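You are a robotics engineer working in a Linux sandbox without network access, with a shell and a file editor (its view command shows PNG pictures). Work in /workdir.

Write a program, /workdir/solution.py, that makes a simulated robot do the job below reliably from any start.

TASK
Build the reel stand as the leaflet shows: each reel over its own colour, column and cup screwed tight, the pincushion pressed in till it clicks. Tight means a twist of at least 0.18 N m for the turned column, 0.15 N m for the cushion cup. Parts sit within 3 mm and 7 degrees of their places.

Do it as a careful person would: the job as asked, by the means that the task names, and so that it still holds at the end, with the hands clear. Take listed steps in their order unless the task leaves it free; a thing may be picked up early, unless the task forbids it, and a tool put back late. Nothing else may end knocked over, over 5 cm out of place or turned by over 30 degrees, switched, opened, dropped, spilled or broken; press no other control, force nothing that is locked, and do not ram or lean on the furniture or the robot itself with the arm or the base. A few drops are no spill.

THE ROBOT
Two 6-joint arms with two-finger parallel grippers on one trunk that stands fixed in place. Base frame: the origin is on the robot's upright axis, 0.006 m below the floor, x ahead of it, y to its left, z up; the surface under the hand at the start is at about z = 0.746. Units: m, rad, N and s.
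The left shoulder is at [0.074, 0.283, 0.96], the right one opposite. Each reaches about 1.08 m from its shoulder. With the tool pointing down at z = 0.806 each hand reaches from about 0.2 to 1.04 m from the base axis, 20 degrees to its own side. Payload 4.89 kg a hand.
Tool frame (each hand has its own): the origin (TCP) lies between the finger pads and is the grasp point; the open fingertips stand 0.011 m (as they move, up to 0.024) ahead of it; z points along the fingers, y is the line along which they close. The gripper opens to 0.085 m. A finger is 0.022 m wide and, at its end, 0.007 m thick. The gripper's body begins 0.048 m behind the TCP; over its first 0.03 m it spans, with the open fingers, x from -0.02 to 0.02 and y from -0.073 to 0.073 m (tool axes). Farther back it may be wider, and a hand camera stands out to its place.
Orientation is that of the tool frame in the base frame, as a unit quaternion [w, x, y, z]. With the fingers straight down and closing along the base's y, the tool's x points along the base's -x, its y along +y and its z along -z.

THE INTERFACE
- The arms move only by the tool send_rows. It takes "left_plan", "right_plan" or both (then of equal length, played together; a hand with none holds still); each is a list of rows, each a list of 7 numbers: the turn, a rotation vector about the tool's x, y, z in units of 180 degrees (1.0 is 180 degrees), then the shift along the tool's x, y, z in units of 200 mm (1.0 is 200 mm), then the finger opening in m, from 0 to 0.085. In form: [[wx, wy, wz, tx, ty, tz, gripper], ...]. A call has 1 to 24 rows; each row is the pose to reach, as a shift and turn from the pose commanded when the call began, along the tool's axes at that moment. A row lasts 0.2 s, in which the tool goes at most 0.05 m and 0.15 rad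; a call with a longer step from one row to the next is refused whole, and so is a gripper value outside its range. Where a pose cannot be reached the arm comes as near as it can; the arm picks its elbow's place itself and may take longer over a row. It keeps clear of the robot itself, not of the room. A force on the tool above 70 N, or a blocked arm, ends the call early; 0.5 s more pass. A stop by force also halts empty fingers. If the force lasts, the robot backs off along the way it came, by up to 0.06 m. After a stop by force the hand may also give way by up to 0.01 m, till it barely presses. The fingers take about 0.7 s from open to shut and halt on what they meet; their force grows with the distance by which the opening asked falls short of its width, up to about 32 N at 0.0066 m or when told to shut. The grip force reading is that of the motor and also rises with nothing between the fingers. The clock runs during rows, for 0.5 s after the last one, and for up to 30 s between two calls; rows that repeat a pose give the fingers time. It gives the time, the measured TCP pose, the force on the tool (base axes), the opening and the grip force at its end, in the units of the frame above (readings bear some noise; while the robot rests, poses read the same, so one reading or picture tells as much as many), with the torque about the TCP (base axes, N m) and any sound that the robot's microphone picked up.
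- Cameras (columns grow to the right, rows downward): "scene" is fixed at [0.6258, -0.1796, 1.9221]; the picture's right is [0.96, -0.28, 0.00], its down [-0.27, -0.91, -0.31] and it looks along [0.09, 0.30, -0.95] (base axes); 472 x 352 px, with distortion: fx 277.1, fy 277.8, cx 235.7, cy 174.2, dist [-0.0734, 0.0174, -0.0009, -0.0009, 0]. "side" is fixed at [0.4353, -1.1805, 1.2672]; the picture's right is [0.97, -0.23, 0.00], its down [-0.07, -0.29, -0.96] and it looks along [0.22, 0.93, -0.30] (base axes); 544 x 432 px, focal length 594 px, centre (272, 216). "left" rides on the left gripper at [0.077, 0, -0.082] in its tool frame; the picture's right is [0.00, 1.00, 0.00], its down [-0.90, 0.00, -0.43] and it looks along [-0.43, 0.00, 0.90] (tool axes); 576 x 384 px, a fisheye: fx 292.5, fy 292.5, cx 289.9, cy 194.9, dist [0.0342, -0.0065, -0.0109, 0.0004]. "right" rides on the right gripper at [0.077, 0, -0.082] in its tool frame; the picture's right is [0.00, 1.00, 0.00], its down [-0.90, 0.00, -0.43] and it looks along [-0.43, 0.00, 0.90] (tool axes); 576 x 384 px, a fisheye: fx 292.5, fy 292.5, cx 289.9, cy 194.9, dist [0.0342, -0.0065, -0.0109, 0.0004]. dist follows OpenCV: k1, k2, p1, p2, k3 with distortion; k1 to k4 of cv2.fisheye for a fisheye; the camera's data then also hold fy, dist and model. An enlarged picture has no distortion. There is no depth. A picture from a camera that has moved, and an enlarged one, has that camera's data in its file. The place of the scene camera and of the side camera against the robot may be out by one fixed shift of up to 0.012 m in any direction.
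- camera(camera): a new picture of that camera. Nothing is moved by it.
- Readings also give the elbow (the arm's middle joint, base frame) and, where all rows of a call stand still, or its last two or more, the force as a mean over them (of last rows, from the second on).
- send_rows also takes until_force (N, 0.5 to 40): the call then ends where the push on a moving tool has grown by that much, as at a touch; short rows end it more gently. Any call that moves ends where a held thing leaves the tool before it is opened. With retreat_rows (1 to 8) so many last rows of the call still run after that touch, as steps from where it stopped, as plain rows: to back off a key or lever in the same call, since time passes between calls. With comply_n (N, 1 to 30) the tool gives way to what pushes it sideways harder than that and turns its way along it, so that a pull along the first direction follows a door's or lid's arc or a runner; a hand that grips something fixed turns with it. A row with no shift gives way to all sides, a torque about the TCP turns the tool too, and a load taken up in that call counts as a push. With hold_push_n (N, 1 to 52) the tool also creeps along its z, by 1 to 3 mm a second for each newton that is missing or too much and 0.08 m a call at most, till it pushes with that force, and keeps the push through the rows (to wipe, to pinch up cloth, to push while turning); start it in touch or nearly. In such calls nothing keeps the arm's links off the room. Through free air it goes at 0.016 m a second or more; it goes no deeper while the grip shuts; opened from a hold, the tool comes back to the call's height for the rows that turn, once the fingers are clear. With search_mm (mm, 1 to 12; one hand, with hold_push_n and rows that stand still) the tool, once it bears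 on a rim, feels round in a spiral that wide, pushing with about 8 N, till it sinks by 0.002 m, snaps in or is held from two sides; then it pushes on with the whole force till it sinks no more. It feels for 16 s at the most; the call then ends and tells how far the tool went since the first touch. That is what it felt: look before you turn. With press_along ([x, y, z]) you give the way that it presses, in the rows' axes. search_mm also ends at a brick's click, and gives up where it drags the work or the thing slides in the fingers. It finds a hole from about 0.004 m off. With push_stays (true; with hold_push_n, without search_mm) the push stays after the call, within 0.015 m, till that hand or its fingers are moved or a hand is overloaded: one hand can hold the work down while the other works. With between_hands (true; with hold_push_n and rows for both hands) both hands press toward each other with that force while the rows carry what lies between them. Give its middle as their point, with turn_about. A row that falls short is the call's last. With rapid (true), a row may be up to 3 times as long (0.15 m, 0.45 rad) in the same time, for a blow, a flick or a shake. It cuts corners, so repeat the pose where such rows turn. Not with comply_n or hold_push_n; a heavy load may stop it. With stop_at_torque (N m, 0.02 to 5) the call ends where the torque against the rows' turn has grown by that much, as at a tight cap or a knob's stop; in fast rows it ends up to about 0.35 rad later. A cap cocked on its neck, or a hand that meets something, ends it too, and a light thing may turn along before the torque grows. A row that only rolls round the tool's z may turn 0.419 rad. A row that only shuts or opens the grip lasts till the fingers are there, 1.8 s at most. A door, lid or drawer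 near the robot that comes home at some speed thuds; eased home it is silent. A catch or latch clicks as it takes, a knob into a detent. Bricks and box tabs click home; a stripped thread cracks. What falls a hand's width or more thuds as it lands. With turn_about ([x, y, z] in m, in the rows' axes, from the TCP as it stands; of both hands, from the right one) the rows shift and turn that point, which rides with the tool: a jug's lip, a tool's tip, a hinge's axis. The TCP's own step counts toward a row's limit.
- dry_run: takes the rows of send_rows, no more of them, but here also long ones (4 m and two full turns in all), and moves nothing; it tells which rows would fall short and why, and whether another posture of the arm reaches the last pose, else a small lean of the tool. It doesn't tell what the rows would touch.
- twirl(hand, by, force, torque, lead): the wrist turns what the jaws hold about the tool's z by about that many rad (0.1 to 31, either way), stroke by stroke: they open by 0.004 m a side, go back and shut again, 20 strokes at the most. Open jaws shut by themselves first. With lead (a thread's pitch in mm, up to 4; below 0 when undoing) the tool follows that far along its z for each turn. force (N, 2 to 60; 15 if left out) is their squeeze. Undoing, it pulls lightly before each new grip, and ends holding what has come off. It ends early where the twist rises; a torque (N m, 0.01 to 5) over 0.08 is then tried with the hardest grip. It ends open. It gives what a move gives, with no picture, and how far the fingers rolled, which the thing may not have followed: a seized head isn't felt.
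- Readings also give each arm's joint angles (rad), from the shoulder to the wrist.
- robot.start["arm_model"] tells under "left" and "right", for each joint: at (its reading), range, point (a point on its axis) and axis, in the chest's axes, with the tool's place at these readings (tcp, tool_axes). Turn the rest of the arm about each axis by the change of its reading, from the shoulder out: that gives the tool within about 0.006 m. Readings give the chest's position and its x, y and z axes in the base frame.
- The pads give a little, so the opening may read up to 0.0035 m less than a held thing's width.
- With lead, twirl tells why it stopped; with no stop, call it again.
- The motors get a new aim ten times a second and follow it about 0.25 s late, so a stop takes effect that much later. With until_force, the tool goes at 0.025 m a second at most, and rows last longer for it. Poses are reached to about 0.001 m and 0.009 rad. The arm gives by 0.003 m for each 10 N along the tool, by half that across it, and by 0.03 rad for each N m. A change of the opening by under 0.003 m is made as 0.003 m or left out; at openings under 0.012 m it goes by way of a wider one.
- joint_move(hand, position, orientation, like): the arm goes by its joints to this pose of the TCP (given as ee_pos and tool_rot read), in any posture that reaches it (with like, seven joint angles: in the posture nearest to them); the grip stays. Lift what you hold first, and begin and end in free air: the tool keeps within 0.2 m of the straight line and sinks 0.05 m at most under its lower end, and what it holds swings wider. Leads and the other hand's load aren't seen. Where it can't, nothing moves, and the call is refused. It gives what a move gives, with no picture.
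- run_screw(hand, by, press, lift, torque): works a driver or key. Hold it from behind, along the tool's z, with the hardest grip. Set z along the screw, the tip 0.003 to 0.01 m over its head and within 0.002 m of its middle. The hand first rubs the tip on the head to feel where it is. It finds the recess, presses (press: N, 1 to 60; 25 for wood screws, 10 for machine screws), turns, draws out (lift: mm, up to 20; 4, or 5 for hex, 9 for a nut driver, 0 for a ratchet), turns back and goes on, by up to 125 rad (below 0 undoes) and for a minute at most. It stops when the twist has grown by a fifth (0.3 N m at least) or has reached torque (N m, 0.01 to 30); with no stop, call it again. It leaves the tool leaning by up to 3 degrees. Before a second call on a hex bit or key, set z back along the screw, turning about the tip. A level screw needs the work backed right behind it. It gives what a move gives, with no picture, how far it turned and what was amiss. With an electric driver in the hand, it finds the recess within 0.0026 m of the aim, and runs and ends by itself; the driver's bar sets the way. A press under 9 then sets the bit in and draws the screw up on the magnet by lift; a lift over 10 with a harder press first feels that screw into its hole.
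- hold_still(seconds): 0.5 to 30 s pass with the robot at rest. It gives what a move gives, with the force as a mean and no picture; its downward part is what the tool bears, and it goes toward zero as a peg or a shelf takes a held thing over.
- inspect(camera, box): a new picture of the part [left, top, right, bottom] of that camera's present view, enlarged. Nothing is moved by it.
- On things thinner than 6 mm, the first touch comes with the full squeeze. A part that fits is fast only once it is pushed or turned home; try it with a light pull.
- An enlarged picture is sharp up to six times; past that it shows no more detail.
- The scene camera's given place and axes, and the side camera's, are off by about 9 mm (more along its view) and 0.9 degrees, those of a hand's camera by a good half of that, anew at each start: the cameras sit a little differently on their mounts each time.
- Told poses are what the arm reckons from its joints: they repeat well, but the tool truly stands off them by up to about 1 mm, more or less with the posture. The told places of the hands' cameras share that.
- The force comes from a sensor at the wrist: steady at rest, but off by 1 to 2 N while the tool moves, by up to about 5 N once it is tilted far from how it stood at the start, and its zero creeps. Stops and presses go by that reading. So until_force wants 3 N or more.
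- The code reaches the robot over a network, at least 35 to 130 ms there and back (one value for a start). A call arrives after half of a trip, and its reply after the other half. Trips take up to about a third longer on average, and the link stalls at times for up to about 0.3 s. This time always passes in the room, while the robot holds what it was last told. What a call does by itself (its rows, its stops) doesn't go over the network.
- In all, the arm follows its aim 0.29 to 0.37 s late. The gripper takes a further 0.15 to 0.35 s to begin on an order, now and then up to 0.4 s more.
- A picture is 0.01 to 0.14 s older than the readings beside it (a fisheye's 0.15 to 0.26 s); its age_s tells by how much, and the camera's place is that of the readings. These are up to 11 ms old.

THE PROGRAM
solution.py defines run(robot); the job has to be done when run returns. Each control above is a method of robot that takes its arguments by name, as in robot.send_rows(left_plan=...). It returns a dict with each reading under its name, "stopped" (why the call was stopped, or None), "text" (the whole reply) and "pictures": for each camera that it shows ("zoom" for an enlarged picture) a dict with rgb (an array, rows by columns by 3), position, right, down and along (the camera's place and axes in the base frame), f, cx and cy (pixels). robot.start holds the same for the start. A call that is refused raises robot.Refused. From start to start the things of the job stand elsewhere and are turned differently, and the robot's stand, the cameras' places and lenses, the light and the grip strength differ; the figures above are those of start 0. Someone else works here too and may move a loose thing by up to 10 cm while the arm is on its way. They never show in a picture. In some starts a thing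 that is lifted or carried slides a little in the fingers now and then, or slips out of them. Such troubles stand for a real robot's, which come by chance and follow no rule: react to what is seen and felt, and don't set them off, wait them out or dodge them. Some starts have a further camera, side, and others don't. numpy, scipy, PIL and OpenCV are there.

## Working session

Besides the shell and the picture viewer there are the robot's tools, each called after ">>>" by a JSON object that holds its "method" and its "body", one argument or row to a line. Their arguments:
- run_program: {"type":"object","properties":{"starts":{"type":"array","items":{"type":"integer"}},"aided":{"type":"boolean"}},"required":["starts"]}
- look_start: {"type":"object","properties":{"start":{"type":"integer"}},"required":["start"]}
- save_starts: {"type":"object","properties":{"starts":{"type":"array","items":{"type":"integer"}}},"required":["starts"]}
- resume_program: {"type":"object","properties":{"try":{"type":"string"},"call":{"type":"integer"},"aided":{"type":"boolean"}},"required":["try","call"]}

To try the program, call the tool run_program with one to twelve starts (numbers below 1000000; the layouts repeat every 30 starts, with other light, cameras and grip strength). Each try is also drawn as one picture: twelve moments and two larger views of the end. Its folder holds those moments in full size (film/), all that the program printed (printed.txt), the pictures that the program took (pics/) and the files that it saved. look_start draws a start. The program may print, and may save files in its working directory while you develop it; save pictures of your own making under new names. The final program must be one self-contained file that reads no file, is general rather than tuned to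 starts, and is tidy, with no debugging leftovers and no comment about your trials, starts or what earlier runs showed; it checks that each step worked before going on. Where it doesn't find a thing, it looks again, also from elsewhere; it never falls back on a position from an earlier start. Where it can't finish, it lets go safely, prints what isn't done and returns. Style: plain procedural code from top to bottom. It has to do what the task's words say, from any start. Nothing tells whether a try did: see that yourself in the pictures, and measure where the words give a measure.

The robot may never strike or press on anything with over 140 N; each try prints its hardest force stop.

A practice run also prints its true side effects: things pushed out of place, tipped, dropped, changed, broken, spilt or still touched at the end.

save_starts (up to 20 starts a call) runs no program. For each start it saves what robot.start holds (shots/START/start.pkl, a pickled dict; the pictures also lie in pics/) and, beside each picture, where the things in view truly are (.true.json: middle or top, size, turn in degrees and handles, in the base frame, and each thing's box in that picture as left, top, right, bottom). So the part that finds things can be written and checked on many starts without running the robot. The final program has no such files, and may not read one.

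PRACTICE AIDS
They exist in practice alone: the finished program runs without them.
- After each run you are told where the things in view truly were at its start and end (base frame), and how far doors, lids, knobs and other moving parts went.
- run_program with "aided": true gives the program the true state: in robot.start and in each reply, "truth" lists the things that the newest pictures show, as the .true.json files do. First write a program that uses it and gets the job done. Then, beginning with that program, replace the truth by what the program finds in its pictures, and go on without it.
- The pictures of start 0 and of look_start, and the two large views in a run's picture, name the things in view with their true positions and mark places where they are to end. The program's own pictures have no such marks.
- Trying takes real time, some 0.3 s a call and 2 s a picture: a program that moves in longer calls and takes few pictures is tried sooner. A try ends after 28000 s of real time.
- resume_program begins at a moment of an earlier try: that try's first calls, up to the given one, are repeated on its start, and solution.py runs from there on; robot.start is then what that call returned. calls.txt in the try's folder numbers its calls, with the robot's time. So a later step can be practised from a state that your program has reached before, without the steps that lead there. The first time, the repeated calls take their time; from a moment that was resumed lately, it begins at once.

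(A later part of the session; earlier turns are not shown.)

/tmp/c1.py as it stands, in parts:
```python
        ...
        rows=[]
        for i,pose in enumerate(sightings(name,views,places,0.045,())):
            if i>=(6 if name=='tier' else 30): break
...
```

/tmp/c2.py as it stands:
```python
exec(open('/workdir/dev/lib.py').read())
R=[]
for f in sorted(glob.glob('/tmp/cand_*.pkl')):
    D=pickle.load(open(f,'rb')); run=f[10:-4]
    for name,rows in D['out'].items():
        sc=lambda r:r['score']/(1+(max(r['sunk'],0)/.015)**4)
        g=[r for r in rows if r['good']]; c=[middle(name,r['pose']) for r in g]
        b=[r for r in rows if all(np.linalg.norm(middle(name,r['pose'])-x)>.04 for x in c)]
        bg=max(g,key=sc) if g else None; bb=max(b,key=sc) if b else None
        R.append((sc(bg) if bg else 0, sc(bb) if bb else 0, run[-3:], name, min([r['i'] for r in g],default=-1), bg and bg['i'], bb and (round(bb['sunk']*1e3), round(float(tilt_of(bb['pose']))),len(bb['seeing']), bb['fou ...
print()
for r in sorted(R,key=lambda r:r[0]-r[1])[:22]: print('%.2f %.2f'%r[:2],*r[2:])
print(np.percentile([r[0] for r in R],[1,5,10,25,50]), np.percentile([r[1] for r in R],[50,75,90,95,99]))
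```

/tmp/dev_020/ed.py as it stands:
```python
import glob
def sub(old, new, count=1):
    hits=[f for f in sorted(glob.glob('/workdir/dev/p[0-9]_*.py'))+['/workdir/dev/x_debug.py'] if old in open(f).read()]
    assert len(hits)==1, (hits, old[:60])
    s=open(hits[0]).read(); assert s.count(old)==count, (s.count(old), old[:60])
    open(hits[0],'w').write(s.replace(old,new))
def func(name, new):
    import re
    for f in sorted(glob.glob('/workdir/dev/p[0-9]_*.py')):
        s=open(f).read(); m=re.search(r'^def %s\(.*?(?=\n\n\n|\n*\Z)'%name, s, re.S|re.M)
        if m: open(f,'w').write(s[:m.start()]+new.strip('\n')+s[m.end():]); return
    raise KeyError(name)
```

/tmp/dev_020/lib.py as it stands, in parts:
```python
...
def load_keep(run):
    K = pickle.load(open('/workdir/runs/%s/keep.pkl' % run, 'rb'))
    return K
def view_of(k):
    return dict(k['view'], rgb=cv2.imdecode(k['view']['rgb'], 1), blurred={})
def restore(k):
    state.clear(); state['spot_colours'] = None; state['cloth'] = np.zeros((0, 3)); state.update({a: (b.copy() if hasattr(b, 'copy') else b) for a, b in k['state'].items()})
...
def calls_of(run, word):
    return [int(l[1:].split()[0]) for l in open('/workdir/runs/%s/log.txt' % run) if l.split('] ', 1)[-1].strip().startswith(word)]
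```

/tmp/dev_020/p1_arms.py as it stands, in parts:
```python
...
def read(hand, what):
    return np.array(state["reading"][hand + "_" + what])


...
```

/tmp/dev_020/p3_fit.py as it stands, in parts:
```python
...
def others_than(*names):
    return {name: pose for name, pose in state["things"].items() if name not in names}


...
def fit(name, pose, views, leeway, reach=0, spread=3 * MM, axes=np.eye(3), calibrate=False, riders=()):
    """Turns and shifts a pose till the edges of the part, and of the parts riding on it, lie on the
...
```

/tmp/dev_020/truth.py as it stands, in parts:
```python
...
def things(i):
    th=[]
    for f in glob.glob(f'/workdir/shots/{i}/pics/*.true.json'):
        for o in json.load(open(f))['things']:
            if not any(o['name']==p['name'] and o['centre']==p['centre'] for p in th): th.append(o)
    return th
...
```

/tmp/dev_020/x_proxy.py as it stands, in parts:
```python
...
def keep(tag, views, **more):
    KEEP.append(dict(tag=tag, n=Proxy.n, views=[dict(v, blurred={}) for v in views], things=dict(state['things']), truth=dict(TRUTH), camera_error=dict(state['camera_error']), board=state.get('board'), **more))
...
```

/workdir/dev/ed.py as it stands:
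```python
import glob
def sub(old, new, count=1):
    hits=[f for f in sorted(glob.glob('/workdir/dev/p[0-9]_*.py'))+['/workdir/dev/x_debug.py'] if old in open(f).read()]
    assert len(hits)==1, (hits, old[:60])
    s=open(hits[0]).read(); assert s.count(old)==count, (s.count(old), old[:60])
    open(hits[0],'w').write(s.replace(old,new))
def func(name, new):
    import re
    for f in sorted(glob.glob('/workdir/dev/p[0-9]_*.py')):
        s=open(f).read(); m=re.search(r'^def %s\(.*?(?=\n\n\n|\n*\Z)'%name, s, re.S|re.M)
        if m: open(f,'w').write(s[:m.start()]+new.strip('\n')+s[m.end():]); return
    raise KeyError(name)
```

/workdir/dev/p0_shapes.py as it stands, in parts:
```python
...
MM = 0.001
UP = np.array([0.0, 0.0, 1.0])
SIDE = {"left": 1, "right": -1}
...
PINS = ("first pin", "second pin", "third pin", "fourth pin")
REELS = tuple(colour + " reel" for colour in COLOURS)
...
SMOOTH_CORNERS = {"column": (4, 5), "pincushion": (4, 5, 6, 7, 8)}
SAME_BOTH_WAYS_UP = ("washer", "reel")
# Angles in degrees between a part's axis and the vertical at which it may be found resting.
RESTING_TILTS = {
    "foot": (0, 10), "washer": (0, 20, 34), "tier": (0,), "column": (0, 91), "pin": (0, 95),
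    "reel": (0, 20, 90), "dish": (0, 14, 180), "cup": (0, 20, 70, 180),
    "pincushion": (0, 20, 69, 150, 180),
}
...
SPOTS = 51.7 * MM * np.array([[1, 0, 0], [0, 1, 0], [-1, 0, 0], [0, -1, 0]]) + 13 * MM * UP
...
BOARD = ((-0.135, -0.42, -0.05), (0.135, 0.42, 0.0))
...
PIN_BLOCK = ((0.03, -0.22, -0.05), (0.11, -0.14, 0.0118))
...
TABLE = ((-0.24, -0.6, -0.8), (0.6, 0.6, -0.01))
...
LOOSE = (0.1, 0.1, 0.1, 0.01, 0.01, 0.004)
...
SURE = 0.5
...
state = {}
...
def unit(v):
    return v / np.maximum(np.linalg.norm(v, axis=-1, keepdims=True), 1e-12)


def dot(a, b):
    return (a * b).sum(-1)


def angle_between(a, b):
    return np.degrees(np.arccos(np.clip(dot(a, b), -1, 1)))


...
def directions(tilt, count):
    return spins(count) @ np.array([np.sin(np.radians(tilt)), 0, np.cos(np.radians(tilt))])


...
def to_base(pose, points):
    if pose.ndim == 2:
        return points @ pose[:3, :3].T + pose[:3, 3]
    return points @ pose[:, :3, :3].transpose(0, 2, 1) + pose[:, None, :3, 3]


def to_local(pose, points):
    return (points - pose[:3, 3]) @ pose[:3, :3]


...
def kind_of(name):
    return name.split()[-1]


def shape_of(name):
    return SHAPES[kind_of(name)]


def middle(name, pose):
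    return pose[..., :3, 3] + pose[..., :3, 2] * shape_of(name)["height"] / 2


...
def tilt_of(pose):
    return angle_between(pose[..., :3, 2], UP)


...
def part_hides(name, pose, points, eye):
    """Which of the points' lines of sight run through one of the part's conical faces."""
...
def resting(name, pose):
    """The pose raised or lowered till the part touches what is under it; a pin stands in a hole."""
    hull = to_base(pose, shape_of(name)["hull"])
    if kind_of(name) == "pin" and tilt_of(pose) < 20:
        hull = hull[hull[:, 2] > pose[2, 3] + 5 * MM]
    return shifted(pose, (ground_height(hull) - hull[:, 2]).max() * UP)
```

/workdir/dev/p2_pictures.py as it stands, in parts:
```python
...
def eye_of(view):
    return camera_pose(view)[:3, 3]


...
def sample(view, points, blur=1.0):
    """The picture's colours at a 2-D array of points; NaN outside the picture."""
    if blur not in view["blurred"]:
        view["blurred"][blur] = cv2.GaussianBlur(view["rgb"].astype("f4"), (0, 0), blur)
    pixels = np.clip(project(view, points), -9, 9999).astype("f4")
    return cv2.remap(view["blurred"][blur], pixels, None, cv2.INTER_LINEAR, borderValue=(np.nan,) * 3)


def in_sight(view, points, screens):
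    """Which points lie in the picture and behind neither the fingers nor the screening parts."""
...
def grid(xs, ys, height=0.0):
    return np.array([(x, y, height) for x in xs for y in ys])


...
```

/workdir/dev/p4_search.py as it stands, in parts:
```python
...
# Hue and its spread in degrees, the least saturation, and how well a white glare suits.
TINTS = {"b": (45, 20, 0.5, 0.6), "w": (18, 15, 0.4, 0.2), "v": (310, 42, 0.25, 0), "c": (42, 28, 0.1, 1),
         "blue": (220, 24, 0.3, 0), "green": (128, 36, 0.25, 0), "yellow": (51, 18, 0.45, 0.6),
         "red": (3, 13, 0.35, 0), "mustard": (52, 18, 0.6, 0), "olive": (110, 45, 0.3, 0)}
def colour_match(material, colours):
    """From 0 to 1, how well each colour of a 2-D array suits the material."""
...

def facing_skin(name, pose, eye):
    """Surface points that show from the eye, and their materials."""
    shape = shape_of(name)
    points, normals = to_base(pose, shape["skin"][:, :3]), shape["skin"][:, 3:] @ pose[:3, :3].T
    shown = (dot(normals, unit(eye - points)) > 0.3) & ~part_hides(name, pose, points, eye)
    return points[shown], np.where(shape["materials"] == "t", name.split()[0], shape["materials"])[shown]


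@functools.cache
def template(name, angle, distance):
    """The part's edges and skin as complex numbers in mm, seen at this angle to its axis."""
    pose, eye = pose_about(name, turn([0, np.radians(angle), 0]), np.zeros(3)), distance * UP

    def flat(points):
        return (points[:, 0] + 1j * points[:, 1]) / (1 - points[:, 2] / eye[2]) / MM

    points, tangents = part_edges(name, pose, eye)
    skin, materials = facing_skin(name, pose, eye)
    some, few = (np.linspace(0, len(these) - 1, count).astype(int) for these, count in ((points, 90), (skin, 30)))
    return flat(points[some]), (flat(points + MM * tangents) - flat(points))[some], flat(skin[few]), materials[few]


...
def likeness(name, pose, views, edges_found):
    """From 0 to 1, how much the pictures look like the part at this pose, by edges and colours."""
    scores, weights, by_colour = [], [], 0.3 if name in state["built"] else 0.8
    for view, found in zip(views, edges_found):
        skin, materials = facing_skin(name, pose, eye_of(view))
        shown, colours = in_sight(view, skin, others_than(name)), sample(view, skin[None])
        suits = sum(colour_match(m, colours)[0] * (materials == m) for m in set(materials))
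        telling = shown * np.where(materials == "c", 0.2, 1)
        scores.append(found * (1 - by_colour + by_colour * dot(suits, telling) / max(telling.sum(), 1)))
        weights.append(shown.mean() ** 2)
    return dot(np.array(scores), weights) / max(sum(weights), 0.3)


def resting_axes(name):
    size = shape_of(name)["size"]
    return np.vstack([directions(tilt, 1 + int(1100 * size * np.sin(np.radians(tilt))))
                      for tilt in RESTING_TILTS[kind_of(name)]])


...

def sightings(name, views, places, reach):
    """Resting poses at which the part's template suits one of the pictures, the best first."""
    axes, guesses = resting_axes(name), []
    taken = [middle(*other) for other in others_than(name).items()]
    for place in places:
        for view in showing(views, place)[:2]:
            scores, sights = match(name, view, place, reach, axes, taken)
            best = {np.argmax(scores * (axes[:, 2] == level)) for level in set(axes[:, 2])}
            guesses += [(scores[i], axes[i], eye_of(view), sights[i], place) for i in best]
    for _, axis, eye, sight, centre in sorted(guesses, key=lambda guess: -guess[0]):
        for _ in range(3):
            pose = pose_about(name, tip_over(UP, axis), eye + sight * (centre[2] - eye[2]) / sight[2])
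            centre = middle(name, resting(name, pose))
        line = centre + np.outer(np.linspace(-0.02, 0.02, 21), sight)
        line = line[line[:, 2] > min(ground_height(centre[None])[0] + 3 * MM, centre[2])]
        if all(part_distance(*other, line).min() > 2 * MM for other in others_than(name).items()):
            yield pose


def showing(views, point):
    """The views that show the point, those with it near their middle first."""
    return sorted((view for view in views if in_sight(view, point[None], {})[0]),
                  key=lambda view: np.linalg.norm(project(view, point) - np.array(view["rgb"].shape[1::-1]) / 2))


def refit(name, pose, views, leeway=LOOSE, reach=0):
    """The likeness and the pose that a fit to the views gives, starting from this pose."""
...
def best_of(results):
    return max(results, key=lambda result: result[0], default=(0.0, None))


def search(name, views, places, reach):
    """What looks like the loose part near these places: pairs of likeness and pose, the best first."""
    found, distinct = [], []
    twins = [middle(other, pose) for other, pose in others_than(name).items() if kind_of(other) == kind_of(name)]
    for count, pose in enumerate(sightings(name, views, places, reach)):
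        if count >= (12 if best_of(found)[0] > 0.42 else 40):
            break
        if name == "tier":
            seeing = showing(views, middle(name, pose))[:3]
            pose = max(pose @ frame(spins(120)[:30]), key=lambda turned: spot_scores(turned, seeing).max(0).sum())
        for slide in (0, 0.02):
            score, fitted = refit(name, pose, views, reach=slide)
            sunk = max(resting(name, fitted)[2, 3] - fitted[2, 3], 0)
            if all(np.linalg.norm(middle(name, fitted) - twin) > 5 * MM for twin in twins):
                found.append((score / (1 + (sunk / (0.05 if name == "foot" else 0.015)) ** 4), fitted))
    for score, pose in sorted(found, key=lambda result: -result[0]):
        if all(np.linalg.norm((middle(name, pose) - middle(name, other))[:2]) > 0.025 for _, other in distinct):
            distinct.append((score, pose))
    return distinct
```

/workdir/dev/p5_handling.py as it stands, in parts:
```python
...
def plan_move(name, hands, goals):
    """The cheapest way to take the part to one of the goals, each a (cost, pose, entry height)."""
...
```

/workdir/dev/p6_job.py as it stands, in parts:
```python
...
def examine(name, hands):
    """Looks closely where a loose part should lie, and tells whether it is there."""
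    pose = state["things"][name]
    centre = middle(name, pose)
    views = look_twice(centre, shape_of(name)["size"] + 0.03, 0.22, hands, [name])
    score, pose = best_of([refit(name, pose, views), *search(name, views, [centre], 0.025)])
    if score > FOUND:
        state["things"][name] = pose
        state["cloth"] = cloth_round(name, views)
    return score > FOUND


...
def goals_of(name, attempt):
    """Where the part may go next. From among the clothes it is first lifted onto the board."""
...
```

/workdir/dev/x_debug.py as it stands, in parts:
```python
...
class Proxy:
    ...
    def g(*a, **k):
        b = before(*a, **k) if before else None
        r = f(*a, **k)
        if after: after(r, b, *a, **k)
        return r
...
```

View /workdir/pics/a.png

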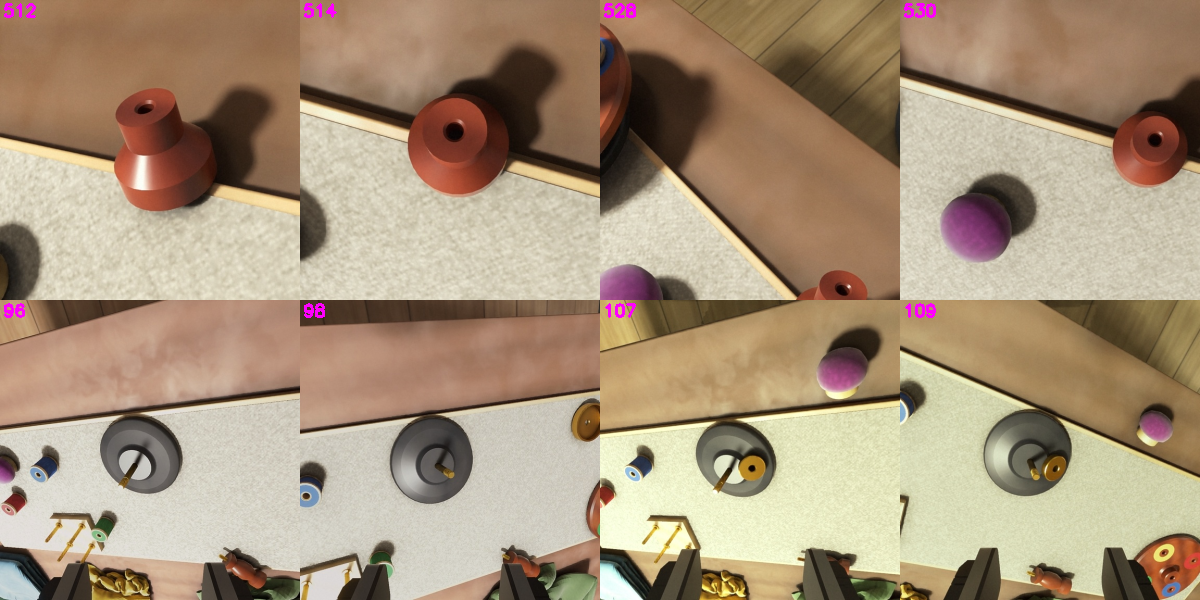

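```bash
cd /workdir; python3 - <<'E'
exec(open('/workdir/dev/ed.py').read())
func('ground_height','''
def ground_height(name, points):
    """The height of what lies under each of a part's points: table, board, pin block or a broad part."""
    board = state["board"]
    local = to_local(board, points)[:, :2]
    tops = [np.where(((local > low[:2]) & (local < high[:2])).all(1), high[2], TABLE[1][2])
            for low, high in (BOARD, PIN_BLOCK)]
    heights = board[2, 3] + np.maximum(*tops)
    for other, pose in others_than(name).items():
        x, y, z = to_local(pose, points).T / MM
        if other in UPPER_SIDES and tilt_of(pose) < 20 and z.mean() > 0:
            above = z - np.interp(np.hypot(x, y), *np.transpose(UPPER_SIDES[other]), right=-np.inf)
            heights = np.maximum(heights, points[:, 2] - above * MM)
    return heights
''')
sub('(ground_height(hull) - hull','(ground_height(name, hull) - hull')
sub('ground_height(centre[None])','ground_height(name, centre[None])')
sub('SAME_BOTH_WAYS_UP =','''UPPER_SIDES = {"foot": ((20, 22), (25, 16), (52, 9)), "tier": ((0, 13), (73, 13)), "dish": ((23, 5), (25, 13))}
SAME_BOTH_WAYS_UP =''')
func('resting_axes','''
def resting_axes(name, tilts):
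    size = shape_of(name)["size"]
    return np.vstack([directions(tilt, 1 + int(1100 * size * np.sin(np.radians(tilt))))
                      for tilt in tilts or RESTING_TILTS[kind_of(name)]])
''')
sub('def sightings(name, views, places, reach):','def sightings(name, views, places, reach, tilts):')
sub('resting_axes(name), []','resting_axes(name, tilts), []')
sub('def search(name, views, places, reach):','def search(name, views, places, reach, tilts=None):')
sub('enumerate(sightings(name, views, places, reach))','enumerate(sightings(name, views, places, reach, tilts))')
sub('''    score, pose = best_of([refit(name, pose, views), *search(name, views, [centre], 0.025)])
''','''    found = [refit(name, pose, views)]
    for tilts in (None, range(10, 180, 20)):
        found += search(name, views, [centre], 0.025, tilts)
        score, pose = best_of(result for result in found if len(showing(views, middle(name, result[1]))) == 2)
        if score > SURE:
            break
''')
sub('"dish": (0, 14, 180), "cup": (0, 20, 70, 180),','"dish": (0, 14, 180), "cup": (0, 20, 70, 150, 180),')
E
cat > /tmp/a6.py <<'E'
exec(open('/workdir/dev/lib.py').read())
def show(name,res,c): print('  ',' | '.join('%.2f d%.0f T%.0f'%(s,np.linalg.norm(middle(name,p)-c)*1e3,tilt_of(p)) for s,p in res[:4]))
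for run,name,c,wide,close in (('022_start150','washer',[.744,.088,.774],(107,109),(119,121)),('022_start157','cup',[.66,.104,.763],(508,510),(512,514)),('021_start145','fourth pin',[.734,.127,.795],(285,287),(293,295))):
    K=load_keep(run); c=np.array(c); print(run)
    ks=[k for k in K if k['n'] in wide]; restore(ks[-1]); views=[view_of(k) for k in ks]; things=state['things']; centre=middle(name,things[name]); centre[2]=state['board'][2,3]+.015; steps=np.linspace(-.12,.12,4)
    places=centre+grid(steps,steps)
    if 'tier' in state['built']: places=np.vstack([places,to_base(things["tier"], SPOTS + 0.012 * UP)])
    res=search(name,views,places,.045); show(name,res,c); things[name]=res[0][1]
    views=[view_of(k) for k in K if k['n'] in close]; look_twice=lambda *a:views
    ok=examine(name,SIDE); show(name,[refit(name,things[name],views)],c)
    plan=plan_move(name,SIDE,goals_of(name,1))
    if plan: g=np.linalg.inv(plan['start'])@plan['tool']; print('  ',ok,plan['hand'],angle_between(g[:3,2],-UP),angle_between(plan['tool'][:3,2],-UP),tilt_of(plan['goal'][1]),plan['goal'][2])
E
python3 /tmp/a6.py
```

```text
022_start150
   0.59 d1 T26
   0.00 d1 T26
   False left 1.4787793334710982e-06 26.45454127894971 0.0 0.049
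022_start157
   0.62 d2 T149
   0.66 d1 T149
   True right 120.00000002774152 35.201508893145565 70.0 0
021_start145
   0.27 d2 T96 | 0.21 d163 T92 | 0.16 d103 T91 | 0.14 d47 T2
   0.40 d2 T96
   True left 59.99999997807907 41.872568753511544 0.0 0.01
```

```bash
cd /workdir; cat > /tmp/k1.py <<'E'
exec(open('/workdir/dev/lib.py').read())
import os,collections
D=collections.defaultdict(list)
for d in sorted(glob.glob('/workdir/runs/02[012]_*')+glob.glob('/workdir/runs/019_*')):
    run=os.path.basename(d)
    if not os.path.exists(d+'/keep.pkl') or not calls_of(run,'stock'): continue
    K=load_keep(run); n0=calls_of(run,'stock')[0]; restore([k for k in K if k['n']>n0][0]); views=[view_of(k) for k in K[:10]]
    T=[t for k in K[:12] for l in k['truth'].values() for t in l if 'centre' in t]
    for name,pose in state['things'].items():
        if min(np.linalg.norm(middle(name,pose)-t['centre']) for t in T)>.008 or name in PINS: continue
        for v in showing(views,middle(name,pose))[:2]:
            p,f=fit(name,pose,[v],LOOSE); skin,m=facing_skin(name,p,eye_of(v)); sh=in_sight(v,skin,others_than(name)); c=sample(v,skin[None])[0]
            top=abs(to_local(p,skin)[:,2]-.017)>.0165
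            for mat in set(m):
                for tp in ((0,1) if name in REELS and mat!='c' else (None,)):
                    s=sh&(m==mat)&(True if tp is None else top==tp)
                    if s.sum()>10: D[name,str(mat),tp].append((run[-3:],c[s]))
pickle.dump(dict(D),open('/tmp/cols.pkl','wb'))
E
cat > /tmp/k2.py <<'E'
exec(open('/workdir/dev/lib.py').read())
D=pickle.load(open('/tmp/cols.pkl','rb'))
for k,v in sorted(D.items(),key=str):
    ms=np.array([colour_match(k[1],c[None]).mean() for _,c in v]); H=[cv2.cvtColor(c[None],cv2.COLOR_RGB2HSV)[0] for _,c in v]
    t=TINTS.get(k[1],(0,))[0]; hm=np.array([np.median((h[:,0]-t+180)%360-180)+t for h in H]); sm=np.array([np.median(h[:,1]) for h in H]); vm=np.array([np.median(h[:,2]) for h in H])
    print(k,len(v),'match',np.percentile(ms,[0,5,25,50]).round(2),'hue',np.percentile(hm,[0,5,50,95,100]).round(),'sat',np.percentile(sm,[0,5,50]).round(2),'val',np.percentile(vm,[0,50,100]).round())
E
python3 /tmp/k1.py; python3 /tmp/k2.py
```

```text
('blue reel', 'blue', 0) 69 match [0.5  0.7  0.8  0.84] hue [214. 215. 223. 231. 238.] sat [0.37 0.39 0.54] val [ 52.  79. 218.]
('blue reel', 'blue', 1) 83 match [0.04 0.13 0.87 0.97] hue [199. 205. 216. 292. 363.] sat [0.17 0.19 0.38] val [ 49. 220. 249.]
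('blue reel', 'c', None) 86 match [0.66 0.81 0.93 0.97] hue [  6.  19.  46. 143. 177.] sat [0.03 0.04 0.13] val [107. 207. 251.]
('column', 'b', None) 77 match [0.27 0.4  0.64 0.78] hue [25. 27. 35. 43. 45.] sat [0.31 0.47 0.64] val [ 54. 115. 186.]
('column', 'w', None) 86 match [0.74 0.86 0.91 0.94] hue [11. 13. 17. 22. 26.] sat [0.52 0.54 0.65] val [ 76. 136. 191.]
('cup', 'w', None) 68 match [0.36 0.46 0.73 0.94] hue [ 0.  7. 17. 28. 29.] sat [0.06 0.21 0.59] val [ 66. 130. 225.]
('dish', 'b', None) 71 match [0.64 0.66 0.7  0.84] hue [ 31.  33.  46.  66. 149.] sat [0.03 0.04 0.62] val [109. 214. 254.]
('foot', 'b', None) 25 match [0.53 0.57 0.76 0.83] hue [33. 34. 40. 48. 48.] sat [0.5  0.53 0.63] val [34. 57. 87.]
('foot', 'i', None) 80 match [0.66 0.7  0.8  0.85] hue [-167. -160.   26.  145.  170.] sat [0.02 0.03 0.07] val [ 57.  94. 136.]
('green reel', 'c', None) 88 match [0.65 0.86 0.95 0.98] hue [ 28.  39.  61.  89. 160.] sat [0.04 0.14 0.23] val [123. 215. 253.]
('green reel', 'green', 0) 69 match [0.59 0.63 0.72 0.78] hue [103. 104. 115. 138. 140.] sat [0.45 0.47 0.52] val [ 48.  70. 198.]
('green reel', 'green', 1) 80 match [0.17 0.83 0.97 0.99] hue [ 76. 113. 125. 141. 155.] sat [0.27 0.28 0.37] val [ 54. 205. 251.]
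('pincushion', 'c', None) 43 match [0.6  0.73 0.89 0.95] hue [19. 24. 37. 56. 67.] sat [0.09 0.17 0.34] val [ 33. 201. 253.]
('pincushion', 'v', None) 83 match [0.57 0.64 0.83 0.88] hue [278. 292. 312. 331. 340.] sat [0.3  0.34 0.42] val [ 65. 149. 210.]
('red reel', 'c', None) 86 match [0.78 0.84 0.94 0.97] hue [ 14.  20.  32.  50. 113.] sat [0.06 0.13 0.26] val [125. 229. 253.]
('red reel', 'red', 0) 71 match [0.6  0.75 0.84 0.9 ] hue [-5. -4.  4. 10. 12.] sat [0.58 0.68 0.76] val [ 75. 107. 230.]
('red reel', 'red', 1) 83 match [0.31 0.55 0.91 0.97] hue [-9. -4.  3. 14. 19.] sat [0.29 0.36 0.5 ] val [ 66. 233. 248.]
('tier', 'w', None) 87 match [0.29 0.39 0.64 0.71] hue [ 6.  9. 16. 25. 56.] sat [0.09 0.2  0.59] val [130. 186. 254.]
('washer', 'b', None) 83 match [0.49 0.57 0.63 0.67] hue [-27.  28.  50.  82. 119.] sat [0.02 0.04 0.18] val [ 84. 239. 254.]
('yellow reel', 'c', None) 82 match [0.76 0.97 0.99 1.  ] hue [29. 33. 47. 61. 85.] sat [0.02 0.17 0.28] val [141. 222. 254.]
('yellow reel', 'yellow', 0) 64 match [0.48 0.56 0.82 0.92] hue [34. 35. 43. 50. 58.] sat [0.59 0.66 0.83] val [ 98. 140. 251.]
('yellow reel', 'yellow', 1) 79 match [0.27 0.45 0.6  0.6 ] hue [32. 40. 60. 76. 99.] sat [0.06 0.13 0.31] val [ 91. 251. 255.]
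```

```bash
cd /workdir; python3 - <<'E'
exec(open('/workdir/dev/ed.py').read())
func('facing_skin','''
def facing_skin(name, pose, eye):
    """Surface points that show from the eye, their materials, and how much their colour tells:
    little where it is cream, or faces upward and may glare."""
    shape = shape_of(name)
    points, normals = to_base(pose, shape["skin"][:, :3]), shape["skin"][:, 3:] @ pose[:3, :3].T
    shown = (dot(normals, unit(eye - points)) > 0.3) & ~part_hides(name, pose, points, eye)
    materials = np.where(shape["materials"] == "t", name.split()[0], shape["materials"])
    telling = np.where(materials == "c", 0.2, 1) * np.where(normals[:, 2] > 0.9, 0.25, 1)
    return points[shown], materials[shown], telling[shown]
''')
sub('''    skin, materials = facing_skin(name, pose, eye)
''','''    skin, materials, _ = facing_skin(name, pose, eye)
''')
sub('''        skin, materials = facing_skin(name, pose, eye_of(view))
''','''        skin, materials, telling = facing_skin(name, pose, eye_of(view))
''')
sub('''        telling = shown * np.where(materials == "c", 0.2, 1)
        scores.append(found * (1 - by_colour + by_colour * dot(suits, telling) / max(telling.sum(), 1)))
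''','''        suiting = dot(suits, shown * telling) / max(dot(shown, telling), 1)
        scores.append(found * (1 - by_colour + by_colour * suiting))
''')
sub('"yellow": (51, 18, 0.45, 0.6)','"yellow": (48, 19, 0.45, 0.6)')
sub('"b": (45, 20, 0.5, 0.6)','"b": (42, 20, 0.5, 0.6)')
E
rm /tmp/cand_*; sed -i "s#^runs=.*#runs=sorted(os.path.basename(d) for d in glob.glob('/workdir/runs/02[012]_*'))#; s/places,0.045,())/places,0.045,None)/; s/else 30/else 20/; s/n0=calls_of(run,'stock')\[0\]/n0=calls_of(run,'BUILD')[0]/" /tmp/c1.py;  (python3 /tmp/c1.py 0 > /tmp/c1a.txt 2>&1 & python3 /tmp/c1.py 1 > /tmp/c1b.txt 2>&1; wait); cat /tmp/c1a.txt /tmp/c1b.txt | wc -l; python3 /tmp/c2.py
```

```text
Still running in the background as job /tmp/bash_jobs.1000/7777a404671c (pid 7684).
```

```bash
cat /tmp/bash_jobs.1000/7777a404671c/stdout | tail -60; cat /tmp/bash_jobs.1000/7777a404671c/stderr | tail; tail -3 /tmp/c1a.txt /tmp/c1b.txt; cd /workdir; wc -l dev/p*.py
```

```text
34

0.00 0.28 160 washer -1 None (-15, 12, 2, array([0.4, 0.3]))
0.00 0.28 152 washer -1 None (4, 5, 2, array([0.38, 0.26]))
0.29 0.47 150 yellow reel 0 2 (2, 95, 1, array([0.48]))
0.50 0.48 131 yellow reel 0 0 (3, 98, 2, array([0.43, 0.67]))
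0.43 0.40 157 yellow reel 0 0 (2, 100, 1, array([0.45]))
0.43 0.37 127 yellow reel 0 0 (5, 101, 2, array([0.47, 0.22]))
0.41 0.33 150 washer 0 8 (-3, 28, 2, array([0.36, 0.22]))
0.41 0.30 145 washer 10 10 (0, 35, 2, array([0.34, 0.23]))
0.50 0.38 125 yellow reel 0 0 (0, 92, 1, array([0.38]))
0.56 0.43 129 yellow reel 0 0 (2, 84, 1, array([0.47]))
0.60 0.46 137 cup 0 2 (1, 72, 1, array([0.47]))
0.39 0.25 163 yellow reel 0 1 (-4, 26, 1, array([0.31]))
0.53 0.39 123 washer 1 5 (-2, 30, 2, array([0.38, 0.4 ]))
0.35 0.21 136 yellow reel 0 3 (-2, 25, 2, array([0.21, 0.25]))
0.38 0.22 143 yellow reel 0 7 (-2, 88, 2, array([0.26, 0.24]))
0.39 0.23 150 yellow reel 0 1 (-9, 89, 2, array([0.24, 0.25]))
0.53 0.37 151 yellow reel 0 0 (2, 32, 1, array([0.41]))
0.47 0.30 129 washer 0 0 (0, 31, 2, array([0.39, 0.25]))
0.39 0.22 143 yellow reel 0 6 (-11, 91, 2, array([0.33, 0.19]))
0.48 0.30 156 yellow reel 0 1 (1, 96, 1, array([0.32]))
0.39 0.22 132 yellow reel 0 0 (-5, 87, 2, array([0.26, 0.27]))
0.56 0.38 127 washer 0 10 (2, 34, 2, array([0.39, 0.37]))
[0.36 0.41 0.47 0.53 0.58] [0.13 0.23 0.27 0.31 0.42]
  316 dev/p0_shapes.py
  239 dev/p1_arms.py
  155 dev/p2_pictures.py
   80 dev/p3_fit.py
  167 dev/p4_search.py
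  263 dev/p5_handling.py
  343 dev/p6_job.py
   82 dev/prof.py
   11 dev/prof_init.py
 1656 totaltail: option used in invalid context -- 3
```

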